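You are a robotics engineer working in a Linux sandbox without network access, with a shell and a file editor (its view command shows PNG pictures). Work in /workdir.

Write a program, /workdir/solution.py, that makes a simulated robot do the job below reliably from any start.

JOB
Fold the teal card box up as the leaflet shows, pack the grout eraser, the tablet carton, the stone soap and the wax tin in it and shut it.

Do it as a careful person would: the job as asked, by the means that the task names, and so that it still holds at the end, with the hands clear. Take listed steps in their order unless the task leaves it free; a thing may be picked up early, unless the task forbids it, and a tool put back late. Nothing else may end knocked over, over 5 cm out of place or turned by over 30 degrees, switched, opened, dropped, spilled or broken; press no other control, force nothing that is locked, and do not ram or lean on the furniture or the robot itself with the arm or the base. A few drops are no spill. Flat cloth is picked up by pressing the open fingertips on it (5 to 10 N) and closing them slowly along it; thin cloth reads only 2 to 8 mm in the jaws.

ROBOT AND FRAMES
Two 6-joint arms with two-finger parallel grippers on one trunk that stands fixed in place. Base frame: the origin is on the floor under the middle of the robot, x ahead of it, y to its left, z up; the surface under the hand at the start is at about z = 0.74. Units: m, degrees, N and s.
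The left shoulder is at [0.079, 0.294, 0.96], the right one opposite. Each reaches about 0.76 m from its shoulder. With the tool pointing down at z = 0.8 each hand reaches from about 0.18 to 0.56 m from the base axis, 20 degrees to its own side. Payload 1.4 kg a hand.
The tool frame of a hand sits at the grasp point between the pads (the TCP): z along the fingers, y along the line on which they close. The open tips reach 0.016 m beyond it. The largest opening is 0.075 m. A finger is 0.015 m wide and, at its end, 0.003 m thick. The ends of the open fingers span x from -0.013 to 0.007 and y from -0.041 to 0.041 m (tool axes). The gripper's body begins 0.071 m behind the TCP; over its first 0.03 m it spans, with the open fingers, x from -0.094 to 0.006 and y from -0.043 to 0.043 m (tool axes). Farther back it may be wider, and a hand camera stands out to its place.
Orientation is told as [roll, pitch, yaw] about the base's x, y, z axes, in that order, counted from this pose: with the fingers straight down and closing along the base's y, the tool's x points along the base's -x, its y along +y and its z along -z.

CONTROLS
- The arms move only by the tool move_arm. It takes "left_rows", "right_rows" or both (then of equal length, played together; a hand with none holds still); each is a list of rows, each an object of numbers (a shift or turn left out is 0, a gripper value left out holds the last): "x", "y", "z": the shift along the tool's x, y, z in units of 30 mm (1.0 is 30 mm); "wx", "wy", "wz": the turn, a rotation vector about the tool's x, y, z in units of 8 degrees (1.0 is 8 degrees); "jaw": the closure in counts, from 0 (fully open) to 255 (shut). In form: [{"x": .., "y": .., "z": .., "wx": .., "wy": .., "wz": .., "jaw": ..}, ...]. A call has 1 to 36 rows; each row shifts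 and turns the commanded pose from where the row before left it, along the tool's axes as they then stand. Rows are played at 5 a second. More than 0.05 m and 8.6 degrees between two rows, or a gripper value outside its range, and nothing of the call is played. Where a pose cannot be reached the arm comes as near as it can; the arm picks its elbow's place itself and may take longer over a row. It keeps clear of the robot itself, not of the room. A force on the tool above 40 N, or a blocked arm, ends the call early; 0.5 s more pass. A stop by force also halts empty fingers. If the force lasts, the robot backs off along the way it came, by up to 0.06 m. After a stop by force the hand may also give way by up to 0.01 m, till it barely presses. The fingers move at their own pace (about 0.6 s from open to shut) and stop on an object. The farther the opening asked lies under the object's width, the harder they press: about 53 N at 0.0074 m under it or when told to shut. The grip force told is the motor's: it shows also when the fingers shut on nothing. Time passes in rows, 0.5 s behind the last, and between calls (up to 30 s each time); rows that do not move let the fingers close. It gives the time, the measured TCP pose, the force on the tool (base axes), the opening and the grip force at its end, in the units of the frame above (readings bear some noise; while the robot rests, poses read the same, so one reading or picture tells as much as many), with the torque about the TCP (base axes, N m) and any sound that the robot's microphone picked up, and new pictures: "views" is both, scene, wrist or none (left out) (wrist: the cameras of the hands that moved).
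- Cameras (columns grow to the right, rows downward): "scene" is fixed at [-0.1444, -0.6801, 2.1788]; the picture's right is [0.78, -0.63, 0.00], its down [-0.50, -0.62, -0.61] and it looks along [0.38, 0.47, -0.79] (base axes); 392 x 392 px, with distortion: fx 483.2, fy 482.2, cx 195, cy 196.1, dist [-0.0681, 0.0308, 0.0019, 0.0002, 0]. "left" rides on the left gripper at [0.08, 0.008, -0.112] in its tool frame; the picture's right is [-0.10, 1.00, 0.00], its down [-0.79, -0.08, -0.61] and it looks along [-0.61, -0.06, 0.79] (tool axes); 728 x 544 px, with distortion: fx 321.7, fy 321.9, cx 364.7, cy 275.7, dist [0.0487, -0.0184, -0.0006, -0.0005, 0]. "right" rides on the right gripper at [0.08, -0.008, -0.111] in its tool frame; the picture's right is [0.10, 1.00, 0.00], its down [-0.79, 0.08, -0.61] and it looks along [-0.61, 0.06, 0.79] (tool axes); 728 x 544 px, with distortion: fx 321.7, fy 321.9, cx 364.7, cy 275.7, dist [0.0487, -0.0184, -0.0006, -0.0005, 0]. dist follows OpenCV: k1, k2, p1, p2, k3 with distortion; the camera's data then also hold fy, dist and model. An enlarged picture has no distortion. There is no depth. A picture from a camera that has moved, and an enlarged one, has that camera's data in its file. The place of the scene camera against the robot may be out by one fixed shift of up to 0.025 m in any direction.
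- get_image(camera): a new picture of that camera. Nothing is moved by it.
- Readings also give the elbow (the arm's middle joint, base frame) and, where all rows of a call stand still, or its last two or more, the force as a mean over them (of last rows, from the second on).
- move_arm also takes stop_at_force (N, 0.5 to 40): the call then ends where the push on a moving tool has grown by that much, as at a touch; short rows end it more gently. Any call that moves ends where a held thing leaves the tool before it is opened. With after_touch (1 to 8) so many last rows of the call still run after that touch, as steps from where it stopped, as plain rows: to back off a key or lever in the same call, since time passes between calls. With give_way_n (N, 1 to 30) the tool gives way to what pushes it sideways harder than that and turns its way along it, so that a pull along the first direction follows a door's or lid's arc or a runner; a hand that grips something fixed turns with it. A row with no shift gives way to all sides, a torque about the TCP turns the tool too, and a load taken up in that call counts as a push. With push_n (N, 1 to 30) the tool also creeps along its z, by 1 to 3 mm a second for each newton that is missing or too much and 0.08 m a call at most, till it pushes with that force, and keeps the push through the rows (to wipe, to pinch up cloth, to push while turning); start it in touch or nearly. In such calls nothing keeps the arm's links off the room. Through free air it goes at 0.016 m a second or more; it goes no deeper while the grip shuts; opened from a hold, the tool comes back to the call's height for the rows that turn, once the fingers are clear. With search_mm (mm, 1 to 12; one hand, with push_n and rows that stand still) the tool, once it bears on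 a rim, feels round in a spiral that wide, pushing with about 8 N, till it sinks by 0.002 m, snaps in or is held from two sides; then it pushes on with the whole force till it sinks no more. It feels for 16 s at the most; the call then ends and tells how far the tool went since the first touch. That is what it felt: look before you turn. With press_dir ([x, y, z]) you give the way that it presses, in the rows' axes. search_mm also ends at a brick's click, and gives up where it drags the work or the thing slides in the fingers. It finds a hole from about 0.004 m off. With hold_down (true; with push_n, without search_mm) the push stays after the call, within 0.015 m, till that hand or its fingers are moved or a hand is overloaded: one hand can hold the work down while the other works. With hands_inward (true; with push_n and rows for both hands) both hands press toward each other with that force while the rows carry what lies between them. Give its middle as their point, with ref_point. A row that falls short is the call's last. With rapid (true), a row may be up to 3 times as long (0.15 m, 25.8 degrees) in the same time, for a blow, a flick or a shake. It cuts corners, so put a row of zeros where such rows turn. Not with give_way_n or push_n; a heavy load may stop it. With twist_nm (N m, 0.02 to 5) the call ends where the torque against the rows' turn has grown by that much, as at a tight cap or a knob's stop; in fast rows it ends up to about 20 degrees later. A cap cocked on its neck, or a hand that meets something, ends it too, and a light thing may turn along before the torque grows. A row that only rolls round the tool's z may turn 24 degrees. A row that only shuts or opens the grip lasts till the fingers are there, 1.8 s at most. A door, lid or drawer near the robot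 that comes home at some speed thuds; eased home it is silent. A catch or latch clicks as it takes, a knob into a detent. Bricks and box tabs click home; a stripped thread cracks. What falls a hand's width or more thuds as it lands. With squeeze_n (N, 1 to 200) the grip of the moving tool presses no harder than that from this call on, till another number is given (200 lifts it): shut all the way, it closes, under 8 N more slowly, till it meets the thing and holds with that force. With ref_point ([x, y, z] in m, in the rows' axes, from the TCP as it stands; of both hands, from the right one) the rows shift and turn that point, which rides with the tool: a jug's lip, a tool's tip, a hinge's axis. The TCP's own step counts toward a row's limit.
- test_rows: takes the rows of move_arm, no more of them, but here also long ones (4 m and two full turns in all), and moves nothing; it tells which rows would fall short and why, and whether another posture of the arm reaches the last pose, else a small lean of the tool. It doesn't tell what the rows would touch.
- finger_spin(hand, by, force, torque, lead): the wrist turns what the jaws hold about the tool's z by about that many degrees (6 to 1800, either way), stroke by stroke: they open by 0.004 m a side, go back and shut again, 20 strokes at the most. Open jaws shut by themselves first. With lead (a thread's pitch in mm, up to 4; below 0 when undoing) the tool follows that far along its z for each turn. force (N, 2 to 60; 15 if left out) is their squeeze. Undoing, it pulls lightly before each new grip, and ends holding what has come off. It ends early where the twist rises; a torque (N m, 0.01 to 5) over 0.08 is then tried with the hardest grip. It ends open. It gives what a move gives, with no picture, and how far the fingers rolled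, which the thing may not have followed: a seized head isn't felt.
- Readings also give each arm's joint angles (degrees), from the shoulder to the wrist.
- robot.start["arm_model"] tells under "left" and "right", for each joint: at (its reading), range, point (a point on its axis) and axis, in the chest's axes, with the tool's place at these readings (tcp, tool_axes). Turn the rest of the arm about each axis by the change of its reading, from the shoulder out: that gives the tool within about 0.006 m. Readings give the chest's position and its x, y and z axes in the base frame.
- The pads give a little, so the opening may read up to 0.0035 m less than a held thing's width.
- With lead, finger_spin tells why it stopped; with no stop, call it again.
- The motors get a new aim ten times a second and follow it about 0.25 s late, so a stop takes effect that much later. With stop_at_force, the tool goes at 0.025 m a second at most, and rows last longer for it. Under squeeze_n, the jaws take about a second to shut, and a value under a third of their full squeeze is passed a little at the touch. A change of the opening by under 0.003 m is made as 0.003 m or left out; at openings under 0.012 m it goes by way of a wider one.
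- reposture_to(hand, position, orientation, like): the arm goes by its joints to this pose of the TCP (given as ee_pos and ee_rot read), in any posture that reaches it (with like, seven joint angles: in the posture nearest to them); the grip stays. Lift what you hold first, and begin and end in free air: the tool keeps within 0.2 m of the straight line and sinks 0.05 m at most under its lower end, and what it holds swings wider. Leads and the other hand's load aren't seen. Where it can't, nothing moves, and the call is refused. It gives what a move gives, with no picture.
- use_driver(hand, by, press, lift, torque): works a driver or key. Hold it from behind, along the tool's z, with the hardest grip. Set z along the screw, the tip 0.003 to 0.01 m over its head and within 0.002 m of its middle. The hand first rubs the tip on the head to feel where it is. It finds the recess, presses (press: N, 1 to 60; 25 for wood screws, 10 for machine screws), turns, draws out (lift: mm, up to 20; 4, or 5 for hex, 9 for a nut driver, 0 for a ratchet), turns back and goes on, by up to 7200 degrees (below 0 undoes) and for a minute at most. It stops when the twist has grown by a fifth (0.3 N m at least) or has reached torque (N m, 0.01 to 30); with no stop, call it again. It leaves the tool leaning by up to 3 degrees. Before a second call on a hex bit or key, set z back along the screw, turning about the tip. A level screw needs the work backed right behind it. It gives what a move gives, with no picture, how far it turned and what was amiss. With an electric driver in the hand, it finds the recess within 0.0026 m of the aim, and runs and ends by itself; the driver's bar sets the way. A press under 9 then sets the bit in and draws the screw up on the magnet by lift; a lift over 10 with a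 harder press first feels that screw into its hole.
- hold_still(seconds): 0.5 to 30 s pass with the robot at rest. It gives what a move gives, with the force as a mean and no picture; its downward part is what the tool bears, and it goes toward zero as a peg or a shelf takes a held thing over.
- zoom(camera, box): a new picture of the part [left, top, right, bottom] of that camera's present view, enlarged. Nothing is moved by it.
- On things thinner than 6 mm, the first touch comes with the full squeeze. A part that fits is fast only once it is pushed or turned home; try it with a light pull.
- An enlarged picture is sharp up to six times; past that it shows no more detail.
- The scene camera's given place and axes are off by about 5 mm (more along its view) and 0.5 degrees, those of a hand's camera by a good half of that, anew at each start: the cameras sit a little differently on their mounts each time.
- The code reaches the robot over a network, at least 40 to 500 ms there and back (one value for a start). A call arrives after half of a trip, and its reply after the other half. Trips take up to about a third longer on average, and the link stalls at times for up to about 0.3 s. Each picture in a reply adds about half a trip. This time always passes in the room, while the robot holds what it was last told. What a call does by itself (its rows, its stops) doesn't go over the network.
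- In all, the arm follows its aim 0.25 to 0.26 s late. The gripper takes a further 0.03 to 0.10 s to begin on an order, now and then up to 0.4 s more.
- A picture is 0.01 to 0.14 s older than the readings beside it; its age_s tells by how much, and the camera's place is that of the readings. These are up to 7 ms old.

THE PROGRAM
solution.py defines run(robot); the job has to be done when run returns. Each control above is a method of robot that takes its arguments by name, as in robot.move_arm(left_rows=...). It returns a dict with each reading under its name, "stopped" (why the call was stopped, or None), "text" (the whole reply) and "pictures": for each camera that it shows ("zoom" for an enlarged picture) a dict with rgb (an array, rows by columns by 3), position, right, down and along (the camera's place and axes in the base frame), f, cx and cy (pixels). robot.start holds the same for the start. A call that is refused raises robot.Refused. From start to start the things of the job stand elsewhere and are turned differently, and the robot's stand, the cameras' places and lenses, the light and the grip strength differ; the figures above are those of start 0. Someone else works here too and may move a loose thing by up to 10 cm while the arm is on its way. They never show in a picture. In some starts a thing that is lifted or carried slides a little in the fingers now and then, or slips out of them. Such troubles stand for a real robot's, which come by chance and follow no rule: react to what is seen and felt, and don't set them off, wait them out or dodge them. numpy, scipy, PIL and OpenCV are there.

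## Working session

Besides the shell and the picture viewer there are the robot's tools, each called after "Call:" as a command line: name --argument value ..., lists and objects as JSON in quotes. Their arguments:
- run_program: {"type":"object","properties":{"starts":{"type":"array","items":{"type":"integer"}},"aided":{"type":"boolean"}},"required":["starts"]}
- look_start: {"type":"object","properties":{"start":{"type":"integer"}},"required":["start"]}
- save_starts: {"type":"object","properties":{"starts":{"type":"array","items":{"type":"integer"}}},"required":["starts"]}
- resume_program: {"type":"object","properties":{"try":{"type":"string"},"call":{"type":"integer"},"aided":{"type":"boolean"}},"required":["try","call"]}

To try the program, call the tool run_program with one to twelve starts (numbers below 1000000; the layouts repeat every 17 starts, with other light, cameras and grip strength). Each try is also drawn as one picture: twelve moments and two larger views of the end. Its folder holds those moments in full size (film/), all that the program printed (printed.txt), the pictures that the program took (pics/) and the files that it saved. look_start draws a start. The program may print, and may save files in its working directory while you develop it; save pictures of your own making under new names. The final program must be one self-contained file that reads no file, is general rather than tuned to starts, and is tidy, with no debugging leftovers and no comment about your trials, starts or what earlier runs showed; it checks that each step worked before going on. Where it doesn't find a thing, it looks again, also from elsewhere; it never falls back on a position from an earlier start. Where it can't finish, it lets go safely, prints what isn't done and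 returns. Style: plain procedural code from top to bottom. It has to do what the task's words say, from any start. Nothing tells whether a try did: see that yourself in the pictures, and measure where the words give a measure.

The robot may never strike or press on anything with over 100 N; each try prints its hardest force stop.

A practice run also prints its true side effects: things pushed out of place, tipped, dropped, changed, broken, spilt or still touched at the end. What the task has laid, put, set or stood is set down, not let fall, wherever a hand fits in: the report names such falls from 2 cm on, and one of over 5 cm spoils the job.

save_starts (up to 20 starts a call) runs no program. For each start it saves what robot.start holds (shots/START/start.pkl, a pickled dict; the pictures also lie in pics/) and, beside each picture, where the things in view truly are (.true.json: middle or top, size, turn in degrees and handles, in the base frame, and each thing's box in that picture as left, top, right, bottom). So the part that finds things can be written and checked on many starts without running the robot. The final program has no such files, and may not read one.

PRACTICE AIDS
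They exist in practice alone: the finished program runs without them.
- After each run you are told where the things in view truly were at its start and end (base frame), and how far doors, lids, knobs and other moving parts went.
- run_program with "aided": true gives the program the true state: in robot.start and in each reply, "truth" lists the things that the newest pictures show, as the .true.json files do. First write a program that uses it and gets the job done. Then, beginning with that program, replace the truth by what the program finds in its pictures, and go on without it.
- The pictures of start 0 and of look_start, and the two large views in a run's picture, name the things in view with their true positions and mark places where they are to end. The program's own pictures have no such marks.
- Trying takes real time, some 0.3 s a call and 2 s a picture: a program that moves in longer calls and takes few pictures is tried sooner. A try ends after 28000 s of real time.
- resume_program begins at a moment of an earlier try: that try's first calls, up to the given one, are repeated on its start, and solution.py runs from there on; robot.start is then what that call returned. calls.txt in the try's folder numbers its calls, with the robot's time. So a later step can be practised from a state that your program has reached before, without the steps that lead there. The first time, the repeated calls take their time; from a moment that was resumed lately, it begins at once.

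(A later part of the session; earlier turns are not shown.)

```bash
cd /workdir; ls; wc -l src/*.py dev/*.py; cat src/a_core.py src/b_box.py
```

```text
__pycache__
dev
pics
runs
shots
solution.py
src
start0
   312 src/a_core.py
    97 src/b_box.py
    95 src/c_vision.py
   124 src/d_moves.py
   269 src/e_fold.py
    56 src/f_pack.py
    43 dev/cal1.py
    10 dev/cal2.py
    26 dev/cal3.py
    27 dev/cal4.py
   111 dev/devlib.py
    16 dev/dry.py
    28 dev/e1.py
    29 dev/e10.py
    22 dev/e11.py
    26 dev/e12.py
    20 dev/e13.py
    12 dev/e2.py
    18 dev/e3.py
    14 dev/e4.py
    17 dev/e5.py
    20 dev/e6.py
    21 dev/e7.py
    25 dev/e8.py
    31 dev/e9.py
     9 dev/f1.py
    20 dev/f2.py
    22 dev/f3.py
     8 dev/f4.py
    17 dev/f5.py
    18 dev/f6.py
    17 dev/f7.py
    20 dev/f8.py
    56 dev/fit0.py
    34 dev/g1.py
    24 dev/g2.py
    15 dev/g3.py
    14 dev/geo.py
    19 dev/gs.py
     9 dev/h1.py
    13 dev/i1.py
     3 dev/i2.py
    16 dev/i3.py
    24 dev/i4.py
    12 dev/idk.py
    19 dev/j1.py
     7 dev/k1.py
     5 dev/k2.py
    11 dev/k3.py
     8 dev/k4.py
    28 dev/kin.py
    19 dev/lay.py
    14 dev/lay2.py
     9 dev/laydata.py
   144 dev/lib0.py
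    11 dev/m.py
    21 dev/mont.py
    24 dev/ortho.py
    15 dev/reach.py
    26 dev/rect.py
     7 dev/rs.py
   150 dev/sim.py
  2357 total
from itertools import product
from types import SimpleNamespace

import cv2
import numpy as np
from scipy.ndimage import map_coordinates
from scipy.optimize import least_squares
from scipy.spatial.transform import Rotation

# Lengths are in mm, forces in N and angles in degrees; only joint angles are in radians.
HANDS = ("left", "right")
OTHER = {"left": "right", "right": "left"}
SIDE = {"left": 1, "right": -1}
X, Y, Z = np.eye(3)
TABLE = 740.0
TIP = np.array([-1.5, 0.0, 16.0])
STIFFNESS = np.array([75, 75, 80, 15, 11, 10]) * 1000.0
FRICTION_LAG = np.radians([0.15, 0.8, 0.7, 0.4, 0.4, 0.4])
FLEX = np.array([0, 0.9, 0.5, 7.5, 0, 0]) * 1e-6
BACKLASH = np.radians([0, 0, 0, 0.15, 0.25, 0.25])
USUAL_ERRORS = np.r_[np.zeros(13), -0.7, np.zeros(3)]
ERROR_SPREAD = np.r_[0.5, 0.4, 0.5, 2, 1.5, 2.5, [0.22] * 3, [2.7] * 3, 0.3, 0.25, 10, 5, 2]

world = SimpleNamespace()


class Trouble(Exception):
    """A step that could not be brought off."""


# ---------------------------------------------------------------- geometry

def vec(*v):
    return np.array(v, float)


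def unit(v):
    return np.asarray(v, float) / np.linalg.norm(v)


def turn(rotation_vector):
    return cv2.Rodrigues(np.radians(np.asarray(rotation_vector, float)))[0]


def turn_of(R):
    return np.degrees(Rotation.from_matrix(R).as_rotvec())


def pose(R=np.eye(3), p=(0, 0, 0)):
    T = np.eye(4)
    T[:3, :3], T[:3, 3] = R, p
    return T


def apply(T, points):
    return np.asarray(points, float) @ T[:3, :3].T + T[:3, 3]


def inverse(T):
    return pose(T[:3, :3].T, -T[:3, :3].T @ T[:3, 3])


def about(point, rotation_vector):
    R = turn(rotation_vector)
    return pose(R, point - R @ point)


def nudge(six):
    return pose(turn(six[:3]), six[3:])


def tool(z, x):
    """Tool axes with the fingers along z and the camera's side toward x."""
    z = unit(z)
    x = unit(np.asarray(x, float) - z * np.dot(z, x))
    return np.stack([x, np.cross(z, x), z], 1)


def leaning(toward, angle, x):
    """Tool axes that lean from straight down toward a direction, with the camera's side toward x."""
    return tool(-Z * np.cos(np.radians(angle)) - unit(toward) * np.sin(np.radians(angle)), x)


def on_table(x, y, yaw):
    return pose(turn(yaw * Z), (x, y, TABLE))


def yaw_of(T):
    return np.degrees(np.arctan2(T[1, 0], T[0, 0]))


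def heading(angle):
    return vec(np.cos(np.radians(angle)), np.sin(np.radians(angle)), 0)


# ---------------------------------------------------------------- arms

def make_arm(start, hand):
    model, used = start["arm_model"][hand], [0, 1, 3, 4, 5, 6]
    chest = pose(np.array(start["chest axes"]).T, np.array(start["chest position"]) * 1000)
    axes = np.array(model["axis"])[used] @ chest[:3, :3].T
    home = pose(Rotation.from_matrix(np.array(model["tool_axes"]).T).as_matrix(), np.array(model["tcp"]) * 1000)
    told = SimpleNamespace(zero=np.radians(model["at"])[used], limits=np.radians(model["range"])[used],
                           points=apply(chest, np.array(model["point"])[used] * 1000),
                           axes=axes / np.linalg.norm(axes, axis=1)[:, None], home=chest @ home)
    return SimpleNamespace(**vars(told), told=told, jaw=0.0)


def set_errors(arm, errors):
    """Make the arm's true chain from the told one: joint offsets, the camera's seat, the base's tilt and shift."""
    told = arm.told
    base = pose(p=errors[14:]) @ about(told.points[0], (*errors[12:14], 0))
    arm.zero, arm.camera = told.zero - np.radians(errors[:6]), arm.seat @ nudge(errors[6:12])
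    arm.points, arm.axes, arm.home = apply(base, told.points), told.axes @ base[:3, :3].T, base @ told.home


def chain(arm, q):
    """The tool's pose, and a point on each joint's axis with its direction."""
    R, t, points, axes = np.eye(3), np.zeros(3), np.empty((6, 3)), np.empty((6, 3))
    for i in range(6):
        points[i], axes[i] = R @ arm.points[i] + t, R @ arm.axes[i]
        R = R @ cv2.Rodrigues(arm.axes[i] * (q[i] - arm.zero[i]))[0]
        t = points[i] - R @ arm.points[i]
    return pose(R, t) @ arm.home, points, axes


def cross(a, b):
    return a[..., [1, 2, 0]] * b[..., [2, 0, 1]] - a[..., [2, 0, 1]] * b[..., [1, 2, 0]]


def solve_joints(arm, goal, q, rounds=40, margin=0.0):
    """Joint angles that bring the tool nearest to goal, and the miss that is left."""
    for _ in range(rounds):
        T, points, axes = chain(arm, q)
        miss = np.r_[goal[:3, 3] - T[:3, 3], 200 * cv2.Rodrigues(goal[:3, :3] @ T[:3, :3].T)[0].ravel()]
        if abs(miss).max() < 0.02:
            break
        J = np.hstack([cross(axes, T[:3, 3] - points), 200 * axes]).T
        step = np.linalg.solve(J.T @ J + 10 * np.eye(6), J.T @ miss)
        q = np.clip(q + step * min(1, 0.4 / abs(step).max()), arm.limits[:, 0] + margin, arm.limits[:, 1] - margin)
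    return q, np.linalg.norm(miss)


def sag(arm, q):
    """How far the links hang beyond the motors' readings under their own weight."""
    T, points, axes = chain(arm, q)
    torque = np.zeros(6)
    for mass, centre, last in ((0.9, points[1:3].mean(0), 1), (1.2, points[2:4].mean(0), 2),
                               (0.4, points[4], 3), (0.7, apply(T, (-40, 0, -130)), 5)):
        torque[:last + 1] += (cross(axes, centre - points) @ (-9.81 * mass * Z))[:last + 1]
    return FLEX * torque + BACKLASH * np.tanh(torque / 100)


def read_pose(hand):
    R = Rotation.from_euler("xyz", world.reply[hand + "_ee_rot"], degrees=True).as_matrix() @ np.diag([-1, 1, -1])
    return pose(R, np.array(world.reply[hand + "_ee_pos"]) * 1000)


def read_joints(hand):
    rough = np.radians(world.reply[hand + "_joint angles"])[[0, 1, 3, 4, 5, 6]]
    return solve_joints(world.arms[hand].told, read_pose(hand), rough, 3)[0]


def true_joints(hand):
    arm, q = world.arms[hand], read_joints(hand)
    return q + sag(arm, q)


def tool_pose(hand):
    return chain(world.arms[hand], true_joints(hand))[0]


def rebase(hand):
    """Take up planning from where the arm now rests."""
    arm = world.arms[hand]
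    arm.command, arm.q, arm.trim = read_pose(hand), true_joints(hand), np.zeros(6)
    arm.push, arm.lag = np.zeros(6), np.zeros(6)


def begin(robot):
    world.robot, world.reply = robot, robot.start
    world.folds, world.obstacles = dict.fromkeys(PANELS, 0.0), np.zeros((0, 3))
    world.arms = {hand: make_arm(robot.start, hand) for hand in HANDS}
    for hand, arm in world.arms.items():
        arm.seat = inverse(read_pose(hand)) @ camera_pose(robot.start["pictures"][hand])
        set_errors(arm, USUAL_ERRORS)
        rebase(hand)


# ---------------------------------------------------------------- motion

def way(p, R, force=(0, 0, 0), at=TIP, jaw=None, step=20, rows=1, moment=(0, 0, 0)):
    """A waypoint in the box's frame: the tool's point `at` goes to p and pushes there with `force`."""
    return SimpleNamespace(p=np.asarray(p, float), R=R, force=np.asarray(force, float), at=np.asarray(at, float),
                           jaw=jaw, step=step, rows=rows, moment=np.asarray(moment, float))


def placed(frame, ways):
    """Waypoints given in another frame."""
    R = frame[:3, :3]
    return [way(apply(frame, w.p), R @ w.R, R @ w.force, w.at, w.jaw, w.step, w.rows, R @ w.moment) for w in ways]


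def trace(hand, ways, q, push, box):
    """Joint angles, joint loads and jaw orders, row by row, for straight runs through the waypoints."""
    arm, out, worst = world.arms[hand], [], 0.0
    for w in ways:
        T = chain(arm, q)[0]
        p0, p1, spin = apply(T, w.at), apply(box, w.p), turn_of(box[:3, :3] @ w.R @ T[:3, :3].T)
        n = int(np.ceil(max(w.rows, np.linalg.norm(p1 - p0) / w.step, np.linalg.norm(spin) / 7)))
        before = push
        for s in np.arange(1, n + 1) / n:
            R, p = turn(spin * s) @ T[:3, :3], p0 + (p1 - p0) * s
            q, miss = solve_joints(arm, pose(R, p - R @ w.at), q)
            _, points, axes = chain(arm, q)
            load = cross(axes, p - points) @ box[:3, :3] @ w.force + axes @ box[:3, :3] @ w.moment
            push, worst = before * (1 - s) + load * s, max(worst, miss)
            out.append((q, push, w.jaw))
    return out, worst


def commands(hand, samples, reach, swing):
    """Rows that lead the soft joints through the samples, ahead by their friction and load."""
    arm, rows = world.arms[hand], []
    for q, push, jaw in samples:
        arm.lag = np.clip(arm.lag + (q - arm.q) / np.radians(0.15), -1, 1)
        arm.trim = arm.trim * np.exp(-abs(q - arm.q) / np.radians(4))
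        arm.q, arm.push = q, push
        aim = q - sag(arm, q) + push / STIFFNESS + arm.lag * FRICTION_LAG + arm.trim
        goal = chain(arm.told, np.clip(aim, *arm.limits.T))[0]
        change = inverse(arm.command) @ goal
        shift, spin = change[:3, 3], turn_of(change[:3, :3])
        n = int(np.ceil(max(1, np.linalg.norm(shift) / reach, np.linalg.norm(spin) / swing)))
        group = []
        for i in range(n):
            values = np.r_[turn(-spin * i / n) @ shift / n / 30, spin / n / 8]
            group.append(dict(zip(("x", "y", "z", "wx", "wy", "wz"), map(float, values))))
        if jaw is not None:
            arm.jaw = group[0]["jaw"] = float(np.clip(255 * (1 - jaw / 75), 0, 255))
        rows.append(group)
        arm.command = goal
    return rows


def play(samples, **options):
    """Play the hands' samples together; returns why they were stopped, if they were."""
    limits = (140, 24) if options.get("rapid") else (48, 8.3)
    groups = {hand: commands(hand, s, *limits) for hand, s in samples.items()}
    rows = {hand: [] for hand in groups}
    for i in range(max(map(len, groups.values()))):
        for hand in groups:
            rows[hand] += groups[hand][i] if i < len(groups[hand]) else []
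        longest = max(map(len, rows.values()))
        for hand in groups:
            rows[hand] += [{"x": 0.0}] * (longest - len(rows[hand]))
    for i in range(0, longest, 36):
        world.reply = world.robot.move_arm(**{hand + "_rows": r[i:i + 36] for hand, r in rows.items()}, **options)
        if "out of reach" in world.reply["text"]:
            world.reply["stopped"] = "out of reach"
        if world.reply["stopped"]:
            for hand in HANDS:
                rebase(hand)
            break
    return world.reply["stopped"]


def move(hand, ways, **options):
    arm = world.arms[hand]
    samples, miss = trace(hand, ways, arm.q, arm.push, world.box)
    if miss > 8:
        raise Trouble(f"the {hand} hand can't reach")
    stopped = play({hand: samples}, **options)
    if stopped:
        raise Trouble(stopped)


def wait(seconds):
    world.reply = world.robot.hold_still(seconds=seconds)


def settle(hand, within=1.2, at=TIP):
    """Work off what friction has left of the last move; only in free air."""
    arm = world.arms[hand]
    for _ in range(4):
        q = true_joints(hand)
        if np.linalg.norm(apply(chain(arm, q)[0], at) - apply(chain(arm, arm.q)[0], at)) < within:
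            return
        short = arm.q - q
        matters = abs(short) > np.radians([0.05, 0.08, 0.08, 0.15, 0.15, 0.3])
        onward = matters & (short * arm.lag > 0)
        arm.trim = np.where(onward, arm.trim + 0.6 * short, np.where(matters, 0, arm.trim))
        arm.lag = np.where(matters & ~onward, np.sign(short), arm.lag)
        play({hand: [(arm.q, arm.push, None)] * 2})


def joint_run(start, goal, pace=14):
    """A straight run in joint space, row by row."""
    n = int(np.ceil(max(1, (np.degrees(abs(goal - start)) * (1.6, 1.6, 1.3, 1, 1, 0.7)).max() / pace)))
    return np.linspace(start, goal, n + 1)[1:]


def in_box(hand, at=TIP):
    """Where a point of the tool is, and the tool's axes, in the box's frame."""
    T = inverse(world.box) @ tool_pose(hand)
    return apply(T, at), T[:3, :3]


def finger(sign, opening=75.0):
    """The inner edge of one fingertip, in the tool's frame."""
    return TIP + sign * opening / 2 * Y


# ---------------------------------------------------------------- the box

CARD = 2.8


def mirrored(half):
    return half + [(-x, y) for x, y in half[::-1]]


def make_panels():
    """Each panel of the flat blank: its parent, a point on its crease, the crease's direction and its outline."""
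    panels = {
        "floor": (None, None, None, mirrored([(86.5, -66.5), (86.5, 66.5)])),
        "front": ("floor", (0, -66.5), -X, mirrored([(88.3, -111.8), (88.3, -66.5)])),
        "top": ("front", (0, -111.8), -X, mirrored([(83.7, -118.4), (84, -111.8)])),
        "inner": ("top", (0, -118.4), -X, mirrored([(29.3, -161.6), (32.5, -164.6), (62.7, -164.6), (66, -161.6),
                                                    (80.7, -161.6), (83.7, -118.4)])),
        "back": ("floor", (0, 66.5), X, mirrored([(86.5, 66.5), (86.5, 112)])),
        "lid": ("back", (0, 112), X, mirrored([(82.7, 112), (82.7, 234.5)])),
        "flap": ("lid", (0, 234.5), X, mirrored([(77, 234.5), (65.2, 270.8)])),
    }
    for s, mark in ((1, "+"), (-1, "-")):
        for name, parent, point, axis, outline in (
                ("side", "floor", (86.5, 0), -s * Y, [(86.5, -63.3), (131.4, -63.3), (131.4, 63.3), (86.5, 63.3)]),
                ("front ear", "side" + mark, (110, -63.3), -X,
                 [(90, -121.8), (119.5, -121.8), (129.6, -101.3), (129.6, -63.3), (90, -63.3)]),
                ("back ear", "side" + mark, (110, 63.3), X,
                 [(90, 63.3), (129.5, 63.3), (129.5, 95.2), (119.5, 115.3), (90, 115.3)]),
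                ("wing", "lid", (82.2, 185), -s * Y, [(82.7, 118), (89.5, 119.8), (97, 125), (103.7, 132.2), (111.5, 144),
                                                    (118.7, 158.4), (118.7, 213), (82.7, 227.8)])):
            panels[name + mark] = (parent, (s * point[0], point[1]), axis, [(s * x, y) for x, y in outline][::s])
    return {name: SimpleNamespace(parent=parent, point=point and vec(*point, CARD / 2), axis=axis,
                                  outline=np.array(outline, float),
                                  length=parent and (np.subtract(outline, point) @ cross(Z, axis)[:2]).max())
            for name, (parent, point, axis, outline) in panels.items()}


PANELS = make_panels()
SLOTS = [np.array([(s * 29.3, -62.4), (s * 29.3, -57.5), (s * 66.1, -57.5), (s * 66.1, -62.4)][::s]) for s in (1, -1)]


def panel_poses(folds):
    poses = {"floor": np.eye(4)}
    for name, panel in PANELS.items():
        if panel.parent:
            poses[name] = poses[panel.parent] @ about(panel.point, panel.axis * folds.get(name, 0))
    return poses


def crease_frame(name, folds=None):
    """The middle of a crease, with x across it as if its panel lay flat and z toward the inside of the box."""
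    panel = PANELS[name]
    axes = np.stack([cross(Z, panel.axis), -panel.axis, Z], 1)
    return panel_poses(world.folds if folds is None else folds)[panel.parent] @ pose(axes, panel.point)


def along(angle):
    """The direction of a panel folded by this angle, in its crease's frame."""
    return vec(np.cos(np.radians(angle)), 0, np.sin(np.radians(angle)))


def box_points(folds):
    """Points round the edges of all panels, in the box's frame."""
    poses = panel_poses(folds)
    rims = {name: rim(panel.outline, 20)[0] for name, panel in PANELS.items()}
    return np.vstack([apply(poses[name], np.c_[points, np.full(len(points), CARD)]) for name, points in rims.items()])


def within(outline, points):
    """Which of the points lie within the outline."""
    a, b = outline[:, None], np.roll(outline, -1, 0)[:, None]
    x, y = points[..., 0].ravel(), points[..., 1].ravel()
    straddles = (a[..., 1] > y) != (b[..., 1] > y)
    beyond = x < a[..., 0] + (y - a[..., 1]) * (b[..., 0] - a[..., 0]) / (b[..., 1] - a[..., 1] + 1e-9)
    return ((straddles & beyond).sum(0) % 2 == 1).reshape(points.shape[:-1])


def rim(outline, spacing):
    """Points along an anticlockwise outline, with the outward direction at each."""
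    points, outward = [], []
    for a, b in zip(outline, np.roll(outline, -1, 0)):
        length = np.linalg.norm(b - a)
        along = (b - a) / length
        for s in np.arange(2.5, length - 2, spacing):
            points.append(a + along * s)
            outward.append((along[1], -along[0]))
    return np.array(points), np.array(outward)


def blank_rim():
    parts = [rim(outline, 3) for outline in [panel.outline for panel in PANELS.values()] + SLOTS]
    points, outward = map(np.vstack, zip(*parts))
    free = ~np.any([within(panel.outline, points + 4.5 * outward) for panel in PANELS.values()], 0)
    free[-len(parts[-1][0]) * 2:] = True
    return np.c_[points[free], np.full(free.sum(), CARD)], np.c_[outward[free], np.zeros(free.sum())]
```

```bash
cd /workdir; cat src/c_vision.py src/d_moves.py
```

```text
# ---------------------------------------------------------------- pictures

def camera_pose(picture):
    R = Rotation.from_matrix(np.array([picture[k] for k in ("right", "down", "along")]).T).as_matrix()
    return pose(R, np.array(picture["position"]) * 1000)


def project(picture, points):
    """Pixels of points given in the camera's frame, and whether each is in the picture."""
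    depth = np.maximum(points[..., 2], 1.0)
    x, y = points[..., 0] / depth, points[..., 1] / depth
    k1, k2, p1, p2, _ = picture.get("dist", np.zeros(5))
    r = np.minimum(x * x + y * y, 2.6)
    s = 1 + k1 * r + k2 * r * r
    u = picture["f"] * (x * s + 2 * p1 * x * y + p2 * (r + 2 * x * x)) + picture["cx"]
    v = picture.get("fy", picture["f"]) * (y * s + p1 * (r + 2 * y * y) + 2 * p2 * x * y) + picture["cy"]
    rows, columns = picture["rgb"].shape[:2]
    return np.stack([u, v], -1), (depth > 20) & (u > 3) & (v > 3) & (u < columns - 4) & (v < rows - 4)


def sample(image, pixels, order=1):
    return map_coordinates(image, [pixels[..., 1], pixels[..., 0]], order=order, mode="nearest")


def take_shot(hand):
    """The picture in the last reply, with its colour maps and the arm's joints."""
    picture = world.reply["pictures"][hand]
    rgb = cv2.GaussianBlur(picture["rgb"].astype(np.float32), (0, 0), 0.8)
    colour, light = rgb[..., 1:].mean(-1) - rgb[..., 0], rgb.mean(-1)
    teal = colour / (light + 8)
    dark = cv2.morphologyEx(((teal < 0.3) & (light < 50)).astype(np.uint8), cv2.MORPH_OPEN, np.ones((5, 5)))
    return SimpleNamespace(hand=hand, picture=picture, colour=colour, light=light, teal=teal,
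                           hidden=cv2.dilate(dark, np.ones((7, 7))), q=true_joints(hand))


def shot_pose(shot):
    arm = world.arms[shot.hand]
    return chain(arm, shot.q)[0] @ arm.camera


def find_edges(shot, points, outward, along, width):
    """For model edge points in the camera's frame: the card's edge nearest to each across its line."""
    pixels, ok = project(shot.picture, points)
    tangent = project(shot.picture, points + 0.1 * along)[0] - pixels
    normal = tangent[:, ::-1] * (1, -1) / (np.linalg.norm(tangent, axis=1)[:, None] + 1e-9)
    normal *= np.sign(((project(shot.picture, points + 0.1 * outward)[0] - pixels) * normal).sum(1))[:, None]
    offsets = np.arange(-width - 2, width + 2.1, 0.5)
    line = pixels[:, None] + normal[:, None] * offsets[:, None]
    profile = sample(shot.colour, line) if width < 10 else 150 * np.clip(sample(shot.teal, line), 0.15, 0.5)
    drop, offsets = (profile[:, :-4] - profile[:, 4:]) * (1 - sample(shot.hidden, line, 0)[:, 2:-2]), offsets[2:-2]
    best = (drop * np.exp(-0.35 * (offsets / width) ** 2))[:, 1:-1].argmax(1) + 1
    a, b, c = (drop[np.arange(len(best)), best + k] for k in (-1, 0, 1))
    ok &= (b > 8) & (a > 0) & (c > 0) & (b >= a) & (b >= c)
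    shift = offsets[best] + 0.25 * (a - c) / np.minimum(a - 2 * b + c, -1e-6)
    return pixels + normal * shift[:, None], normal, ok


def fit_blank(shot, view):
    """Refine the flat blank's pose in the camera's frame; gives it, its weight matrix and the points that agree."""
    points, outward = blank_rim()
    for width in (45, 30, 20, 12, 6, 4, 3, 3):
        out = outward @ view[:3, :3].T
        found, normal, ok = find_edges(shot, apply(view, points), out, cross(out, view[:3, 2]), width)
        if ok.sum() < 40:
            return view, None, 0

        def misses(x):
            pixels = project(shot.picture, apply(nudge(x) @ view, points[ok]))[0]
            return np.r_[((pixels - found[ok]) * normal[ok]).sum(1), x / (3, 3, 3, 10, 10, 10) * width / 4]

        fit = least_squares(misses, np.zeros(6), loss="cauchy", f_scale=max(width / 8, 0.4))
        view = nudge(fit.x) @ view
    spread = np.linalg.inv(fit.jac.T @ fit.jac) * 2.0 + np.diag(vec(0.1, 0.1, 0.1, 0.4, 0.4, 0.4) ** 2)
    return view, np.linalg.cholesky(np.linalg.inv(spread)).T, (abs(fit.fun[:-6]) < 1).sum()


def calibrate(sightings):
    """Fit the joints' offsets, the cameras' seats and the blank's place to all sightings of the flat blank."""
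    box, prior = world.box, np.r_[ERROR_SPREAD, ERROR_SPREAD, 30, 100, 100]

    def misses(x):
        for hand, errors in zip(HANDS, (x[:17], x[17:34])):
            set_errors(world.arms[hand], USUAL_ERRORS + errors)
        world.box = box @ nudge((0, 0, *x[34:], 0))
        out = []
        for shot, view, weight in sightings:
            error = inverse(shot_pose(shot)) @ world.box @ inverse(view)
            out.append(weight @ np.r_[np.degrees(cv2.Rodrigues(error[:3, :3])[0].ravel()), error[:3, 3]])
        return np.concatenate(out + [x / prior])

    fit = least_squares(misses, np.zeros(37), loss="soft_l1", f_scale=2, x_scale=prior)
    world.errors = fit.x
    return misses(fit.x)[:-37].reshape(-1, 6)


# ---------------------------------------------------------------- getting about

HULL = np.array([(x, y, z) for z, xs, ys in ((16, (0,), (-40, 0, 40)), (-20, (-38, 4), (-45, 0, 45)),
                                             (-60, (-95, -45, 6), (-55, 0, 55)), (-105, (55, 105), (-24, 24)),
                                             (-150, (-75, -15), (-30, 30))) for x in xs for y in ys], float)
ELBOW = np.radians([20, 155])


def joints_for(hand, w, box=None, q=None, margin=2):
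    """Joint angles for a waypoint, or None if it is not within easy reach."""
    arm, box = world.arms[hand], world.box if box is None else box
    R = box[:3, :3] @ w.R
    q, miss = solve_joints(arm, pose(R, apply(box, w.p) - R @ w.at), arm.zero if q is None else q, 60, np.radians(margin))
    return q if miss < 1 and ELBOW[0] < q[2] < ELBOW[1] else None


def clear_of_body(hand, q):
    motor, camera = apply(chain(world.arms[hand], q)[0], [(-44, 0, -125), (100, 0, -112)])
    return motor[0] > 240 and camera[0] > 170


def reachable(hand, ways, box=None, margin=4):
    q = None
    for w in ways:
        q = joints_for(hand, w, box, q, margin)
        if q is None:
            return False
    return True


def headroom(hand, qs):
    """How far the hand stays above the table and all that is on it, at each of these joint angles."""
    hull = np.array([apply(chain(world.arms[hand], q)[0], HULL) for q in qs])
    things = np.vstack([apply(world.box, box_points(world.folds)), world.obstacles])
    near = np.linalg.norm(hull[:, :, None, :2] - things[:, :2], axis=-1) < 30
    return (hull[..., 2] - np.where(near, things[:, 2], TABLE).max(-1)).min(-1)


def raised(hand, q, by):
    arm = world.arms[hand]
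    return solve_joints(arm, pose(p=by * Z) @ chain(arm, q)[0], q, margin=0.03)[0]


def route(hand, goal):
    """Samples of a run to these joint angles that passes over everything."""
    start, best = world.arms[hand].q, None
    for height in (0, 40, 80, 140, 200):
        stops = [start, raised(hand, start, height), raised(hand, goal, height), goal] if height else [start, goal]
        room = headroom(hand, np.vstack([np.linspace(a, b, 10) for a, b in zip(stops, stops[1:])]))
        crossing = room[10:20] if height else room
        if best is None or crossing.min() > best[0]:
            best = crossing.min(), stops
        if best[0] > 15:
            break
    return best[1]


def travel(goals, jaw=None, **options):
    """Bring hands through free air to the given joint angles."""
    samples = {}
    for hand, goal in goals.items():
        stops = route(hand, goal)
        samples[hand] = [(q, np.zeros(6), jaw) for a, b in zip(stops, stops[1:]) for q in joint_run(a, b)]
        samples[hand].append(samples[hand][-1])
    stopped = play(samples, rapid=True, **options)
    if stopped:
        raise Trouble(stopped)


def approach(hand, w):
    goal = joints_for(hand, w)
    if goal is None:
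        raise Trouble(f"the {hand} hand can't reach")
    travel({hand: goal}, w.jaw)


def parking(hand):
    arm = world.arms[hand]
    return solve_joints(arm, pose(tool(-Z, -X), (300, SIDE[hand] * 430, 980)), arm.zero)[0]


def park(*hands):
    goals = {hand: parking(hand) for hand in hands if abs(world.arms[hand].q - parking(hand)).max() > 0.1}
    if goals:
        travel(goals)


def aimed(hand, at=TIP):
    """Where a point of the tool was last sent, and the tool's axes, in the box's frame."""
    arm = world.arms[hand]
    T = inverse(world.box) @ chain(arm, arm.q)[0]
    return apply(T, at), T[:3, :3]


def shoulderward(hand, frame=np.eye(4)):
    """The level direction to the hand's shoulder from a frame's origin, in that frame."""
    T = world.box @ frame
    return T[:3, :3].T @ unit((world.arms[hand].points[0] - T[:3, 3]) * (1, 1, 0))


def hold_floor(hand, spot, R, press=14):
    """Pin the box's floor to the table with the shut fingertips."""
    approach(hand, way((*spot, 85), R, jaw=0))
    move(hand, [way((*spot, 10), R), way((*spot, CARD), R, -press * Z, rows=3)])


def lift_off(hand, height=85):
    p, R = aimed(hand)
    move(hand, [way(p, R, rows=2), way((*p[:2], height), R, step=35)])




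def viewpoint(hand, target, azimuths, slants=(45, 38, 30, 52), distances=(380, 430, 480), rise=18):
    """Joint angles from which the hand's camera sees the target above its fingers, or None."""
    arm = world.arms[hand]
    sight = arm.camera[:3, :3] @ vec(0, -np.sin(np.radians(rise)), np.cos(np.radians(rise)))
    for distance, slant, azimuth in product(distances, slants, azimuths):
        R = leaning(heading(azimuth), slant, heading(azimuth)) @ tool(sight, X).T
        w = way(target - distance * R @ sight, R, at=arm.camera[:3, 3])
        q = joints_for(hand, w, np.eye(4), margin=6)
        if q is not None and clear_of_body(hand, q) and headroom(hand, [q])[0] > 35:
            return q
    return None
```

```bash
cd /workdir; cat src/e_fold.py
```

```text
# ---------------------------------------------------------------- shifting the box

SIDES_PLACE = (335, 340, -82)
EARS_PLACE = (415, 290, 0)
LIFTING_PLACE = (385, 225, -12)
FRONT_PLACE = (320, 165, -22)
WINGS_PLACE = (345, 170, -85)
LID_PLACE = (300, 310, -90)
FLAP_PLACE = (315, 140, -28)
PACKING_PLACES = [(315, 115, 0), (330, 235, 0)]


def drag(spot, places, press, pull):
    """Set the left fingertips down on a spot in the box's frame and lead them through these changes of that frame."""
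    home = shoulderward("left", pose(p=spot))
    R, ways, last = leaning(home, 8, home), [], spot
    for T in places:
        force = pull * unit(apply(T, spot) - last) - press * Z
        last = apply(T, spot)
        ways.append(way(last, T[:3, :3] @ R, force, step=16))
    approach("left", way(spot + 45 * Z, R, jaw=0))
    move("left", [way(spot + 6 * Z, R), way(spot, R, -press * Z, rows=2)] + ways
         + [way(last, ways[-1].R, rows=2), way(last + 45 * Z, ways[-1].R)])


def slide_blank(goal):
    """Drag the flat blank by its floor and shove it round by a front ear till it lies at the goal."""
    pivot = vec(0, 140, 0)
    for _ in range(12):
        swing = np.clip(goal[2] - yaw_of(world.box), -45, 45)
        swing *= abs(swing) > 8
        place = on_table(*goal[:2], yaw_of(world.box) + swing) @ about(pivot, -swing * Z)
        shift = (inverse(world.box) @ place)[:3, 3] * (1, 1, 0)
        if np.linalg.norm(shift) > (35 if swing else 20):
            spot = shoulderward("left") * (45, 30, 0) + CARD * Z
            drag(spot, [pose(p=shift + 14 * unit(shift))], 10, 5)
        elif swing:
            angles = np.linspace(0, swing * 1.15 + 4 * np.sign(swing), 7)[1:]
            drag(vec(-np.sign(swing) * 139, -85, 0), [about(pivot, a * Z) for a in angles], 3, 2)
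        else:
            return
        survey()
    raise Trouble("the blank won't slide into place")


def side_grip(name, y=0, pitch=0, camera=-Y):
    """A grip from above on a standing side."""
    frame, angle = crease_frame(name), world.folds[name]
    R = astride(angle, np.sign(frame[:3, 1] @ camera), pitch)
    return placed(frame, [way(along(angle) * 14 + y * frame[1, :3], R)])[0]


def take(hand, grip):
    approach(hand, way(grip.p - 60 * grip.R[:, 2], grip.R, jaw=36))
    move(hand, [way(grip.p, grip.R, step=15), way(grip.p, grip.R, jaw=0, rows=3)])


def carry(hand, grip, tilt=np.eye(4), press=0):
    """Bring the gripped box to where world.box says, tilted or pressed down."""
    move(hand, placed(tilt, [way(grip.p, grip.R, -press * Z, step=16, rows=3)]))


def move_box(place):
    """Slide the box to a place by one of its sides, in stages if the wrist can't turn that far."""
    now = vec(*world.box[:2, 3], yaw_of(world.box))
    for share, name, camera, pitch in product((1, 0.5), ("side-", "side+"), (-Y, Y), (0, 12)):
        grip, q = side_grip(name, 0, pitch, camera), None
        stages = [on_table(*now + (place - now) * s) for s in np.linspace(0, share, 4)]
        if all((q := joints_for("left", grip, box, q, 6)) is not None and clear_of_body("left", q) for box in stages):
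            take("left", grip)
            world.box = stages[-1]
            carry("left", grip)
            return let_go("left")
    raise Trouble("no grip on the box will carry it")


def let_go(hand, opening=36):
    p, R = aimed(hand)
    move(hand, [way(p, R), way(p, R, jaw=opening, rows=3), way(p - 65 * R[:, 2], R, step=25)])


# ---------------------------------------------------------------- folding

def astride(angle, side, pitch=0):
    """Tool axes in a crease's frame for fingers on both faces of a panel at this angle, the camera to one side."""
    return tool(-along(angle) * np.cos(np.radians(pitch)) - side * Y * np.sin(np.radians(pitch)), side * Y)


def pry(hand, name, length, roll=40, press=22, back=22, squeeze=12, pace=5):
    """Start a flat panel: one fingertip pins the card behind the crease while the other lifts the panel's edge."""
    frame = crease_frame(name)
    side = np.sign(shoulderward(hand, frame)[1])
    outer, opening = np.sign(astride(90, side)[0, 1]), min(length + back + 8, 75)
    edge, R = vec(length + 5, 0, -CARD / 2), astride(87.5, side)
    middle = edge + (-opening / 2, 0, CARD / 2)
    approach(hand, placed(frame, [way(middle + 35 * Z, R, jaw=opening)])[0])
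    move(hand, placed(frame, [way(middle + 6 * Z, R)]))
    settle(hand)
    move(hand, placed(frame, [way(middle, R, -press * 0.7 * Z, rows=3), way(middle, R, -press * 0.7 * Z, jaw=0, rows=2)]),
         squeeze_n=squeeze)
    width = world.reply[hand + "_opening"] * 1000
    pinned = vec(length - width - 1.5, 0, CARD / 2)
    move(hand, placed(frame, [way(pinned, astride(90 + angle, side), -press * Z, finger(-outer, width))
                              for angle in np.arange(roll, -2, -pace)[::-1]]))
    move(hand, placed(frame, [way(pinned, astride(90 + roll, side), -6 * Z, finger(-outer), jaw=75, rows=2),
                              way(pinned + 45 * Z, astride(100, side), at=finger(-outer))]), squeeze_n=200)


def bend(hand, name, top, dwell, pitch=15, offset=0, depth=21, stiffness=5):
    """Take a panel between the fingers and bend it far past upright against the table, as card springs back."""
    now, flat = crease_frame(name), crease_frame(name, {})
    side, angle = np.sign(shoulderward(hand, now)[1]), max(world.folds[name], 40)
    foot, R, outer = offset * side * Y, astride(angle, side, pitch), np.sign(astride(90, side)[0, 1])

    def held(angle, load=0):
        return way(foot + along(angle) * depth, astride(angle, side, pitch), -(2 + load / 110) * Z, moment=-load * Y)

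    if world.folds[name] < 36:
        low, tip, length = max(3 - now[2, 3] / 2, -10), finger(outer, 34), PANELS[name].length
        ways = [way(foot + (length + 17, 0, 40), R, at=tip, jaw=34), way(foot + (length + 13, 0, low), R, at=tip),
                way(foot + (length - 15, 0, low), R, at=tip, step=10), way(held(angle).p, R, jaw=10, rows=3)]
    else:
        ways = [way(foot + along(angle) * 75, R, jaw=36), way(held(angle).p, R, step=12)]
    ways = placed(now, ways + [way(held(angle).p, R, jaw=0, rows=2)])
    approach(hand, ways[0])
    angles = np.linspace(angle + 10, top, int((top - angle) / 6.5))
    move(hand, ways[1:] + placed(flat, [held(a, stiffness * a / 2) for a in angles]))
    wait(dwell)
    rest = 0.6 * top
    R = astride(rest, side, pitch)
    move(hand, placed(flat, [held(a) for a in np.linspace(top, rest, 9)[1:]])
         + placed(now, [way(held(rest).p, R), way(held(rest).p, R, jaw=30, rows=2), way(foot + along(rest) * 80, R)]))


def pinch_flat(hand, frame, R, edge, arc, gap, squeeze, dwell):
    """One finger sweeps a panel round its crease, the other comes behind the panel it hangs on, and they close."""
    inner, (x, y, _) = np.sign(R[2, 1]), arc[-1]
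    ways = [way(p, R, at=edge + inner * gap / 2 * Y, jaw=gap, step=13) for p in arc]
    move(hand, placed(frame, ways))
    move(hand, placed(frame, [way((x, y, CARD / 2), R, at=edge, jaw=0, rows=3), way((x, y, CARD / 2), R, at=edge, rows=2)]),
         squeeze_n=squeeze)
    wait(dwell)
    thickness = world.reply[hand + "_opening"] * 1000
    clear = vec(x, y, gap / 2 - 3)
    move(hand, placed(frame, [way(clear, R, at=edge, jaw=gap, rows=2), way(clear - 70 * R[:, 2], R, at=edge, step=25)]),
         squeeze_n=200)
    return thickness


def fold_ear(hand, name, pitch=25, gap=34):
    frame = crease_frame(name, {"side" + name[-1]: 84})
    up = np.sign(frame[2, 1]) * Y
    R, edge, top = tool(-up + np.tan(np.radians(pitch)) * X, -X), vec(4, 0, -16), 18 * up
    arc = [top + (x, 0, z) for x, z in ((26, -28), (26, 0), (20, 22), (2, 31), (-42, 31))]
    approach(hand, placed(frame, [way(arc[0] + 50 * up, R, at=edge + np.sign(R[2, 1]) * gap / 2 * Y, jaw=gap)])[0])
    return pinch_flat(hand, frame, R, edge, arc, gap, 20, 2)


def chain_way(y, z, lean, opening, force=(0, 0), **more):
    """The right hand's inner fingertip at a point of the front wall's path."""
    R = leaning(-Y, lean, -X)
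    return way((10, y, z), R, (0, *force), finger(np.sign(R[1, 1]), opening), opening, **more)


def start_front():
    """The left hand tips the box up so that the right can get a finger under the front and bend it up."""
    grip, tilt = side_grip("side-", 15, -15), about(vec(0, 115, 0), -11 * X)
    take("left", grip)
    carry("left", grip, tilt)
    world.box = on_table(*LIFTING_PLACE)
    carry("left", grip, tilt)
    approach("right", chain_way(-185, 45, 48, 0))
    move("right", [chain_way(-168, 22, 48, 0), chain_way(-138, 18, 48, 0)])
    carry("left", grip, press=12)
    move("right", [chain_way(-130, 45, 42, 0, (1.5, 2)), chain_way(-108, 70, 38, 0, (2.5, 2)),
                   chain_way(-78, 76, 34, 0, (4, 0))])
    wait(2)
    move("right", [chain_way(-125, 52, 40, 0), chain_way(-175, 60, 40, 0), chain_way(-185, 120, 30, 0, step=30)])
    park("right")
    world.box = on_table(*FRONT_PLACE)
    carry("left", grip)
    let_go("left")


def lock_front():
    """Push the front over the ears, press its inner wall down and pinch it till the tabs click."""
    hold_floor("left", (0, 28), leaning(Y, 38, -X))
    approach("right", chain_way(-165, 75, 32, 0))
    move("right", [chain_way(-140, 42, 32, 0), chain_way(-112, 70, 32, 0, (2.5, 2)), chain_way(-75, 88, 30, 0, (3.5, 0))])
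    move("right", [chain_way(-40, 80, 26, 20, (3, -2.5)), chain_way(-28, 62, 22, 50, (1, -5)),
                   chain_way(-27, 48, 20, 50, (0, -7))])
    move("right", [chain_way(-32, 32, 15, 40, (0, -8), rows=2), chain_way(-43, 22, 8, 27, (0, -6), rows=2),
                   chain_way(-53, 17, 0, 16, (0, -4), rows=2), chain_way(-63, 17, 0, 0, (0, -4), rows=3)])
    let_go("right")
    park("right")
    lift_off("left")


def side_holder(hand):
    """Pin the floor, leaning out to the hand's own side and away from the lid."""
    out = -SIDE[hand] * X
    hold_floor(hand, 12 * out[:2], leaning(out - 0.3 * Y, 40, out - 0.3 * Y), 16)


def back_way(back, out, below, force=0):
    """The left hand's shut fingers under the lid's edge near its hinge, as the back wall rises."""
    T = about(PANELS["back"].point, back * X)
    R = tool(vec(1.6, 0.2, -1), T[:3, :3] @ -Y)
    return way(apply(T, (-82 - out, 134, -below)), R, force * T[:3, 2], jaw=0)


def raise_back():
    """The right hand tips the box up so that the left can get under the lid and raise the back wall."""
    grip, tilt = side_grip("side+", 0, 8), about(vec(0, -66.5, 0), 14 * X)
    take("right", grip)
    carry("right", grip, tilt)
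    under = placed(tilt, [back_way(0, *spot) for spot in ((55, -10), (45, 26), (4, 28))])
    approach("left", under[0])
    move("left", under[1:])
    carry("right", grip, press=14)
    move("left", [back_way(back, 2, below, force) for back, below, force in ((40, 20, 3), (60, 14, 4), (78, 8, 5), (92, 3, 6))])
    wait(3)
    move("left", [back_way(70, 2, 14), back_way(50, 4, 22), back_way(50, 50, 14)])
    park("left")
    let_go("right")


def lid_way(back, lid, reach, off=0, force=(0, 0), rows=1):
    """The left hand's shut fingers behind the lid, so far from its hinge; force is into the lid and along it."""
    frame = crease_frame("lid", {"back": back}) @ pose(turn(-lid * Y))
    R = leaning(Y, np.clip(170 - back - lid, 15, 65), -X)
    return way(apply(frame, (reach, 0, -3 - off)), R, frame[:3, :3] @ (force[1], 0, force[0]), jaw=0, rows=rows)


def get_behind_lid():
    back, lid = world.folds["back"], world.folds["lid"]
    start = lid_way(back, lid, 100, 10)
    ways = [way(start.p + (0, 55, 25), start.R, jaw=0), way(start.p + (0, 45, 0), start.R), start]
    approach("left", ways[0])
    move("left", ways[1:])


def set_back():
    """Hold the back wall upright for a while, so that it springs back less."""
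    hold_floor("right", (0, -10), leaning(-Y - 0.4 * X, 28, -Y))
    get_behind_lid()
    move("left", [lid_way(55, 8, 80, 0, (1.5, 0)), lid_way(72, 14, 55, 0, (3, 0)), lid_way(91, 18, 36, 0, (6, 0))])
    wait(12)
    move("left", [lid_way(70, 10, 50), lid_way(50, 2, 80, 12)])
    lift_off("right")


def front_way(y, z, force=0, rows=1):
    return way((0, y, z), leaning(-Y, 50, -X), force * Y, jaw=0, rows=rows)


def shut_lid():
    """The right hand stops the box and tucks the flap in while the left pushes the lid over."""
    approach("right", front_way(-100, 70))
    move("right", [front_way(-85, 32), front_way(-70, 32)])
    get_behind_lid()
    move("left", [lid_way(70, 12, 85, 0, (1.5, -0.5)), lid_way(88, 24, 55, 0, (3.5, -1)), lid_way(90, 38, 45, 0, (5, 0.5)),
                  lid_way(90, 55, 45, 0, (6, 1)), lid_way(90, 68, 48, 0, (6, 0))])
    move("right", [front_way(-76, 54), front_way(-56, 54, 2, rows=3)])
    move("left", [lid_way(90, 80, 50, 0, (9, 0), rows=3)])
    move("right", [front_way(-85, 60), front_way(-90, 95)])
    move("left", [lid_way(90, 90, 55, 0, (12, 0), rows=2), lid_way(90, 90, 95, 0, (12, 3), rows=4)])
    wait(12)
    lift_off("left", 120)
```

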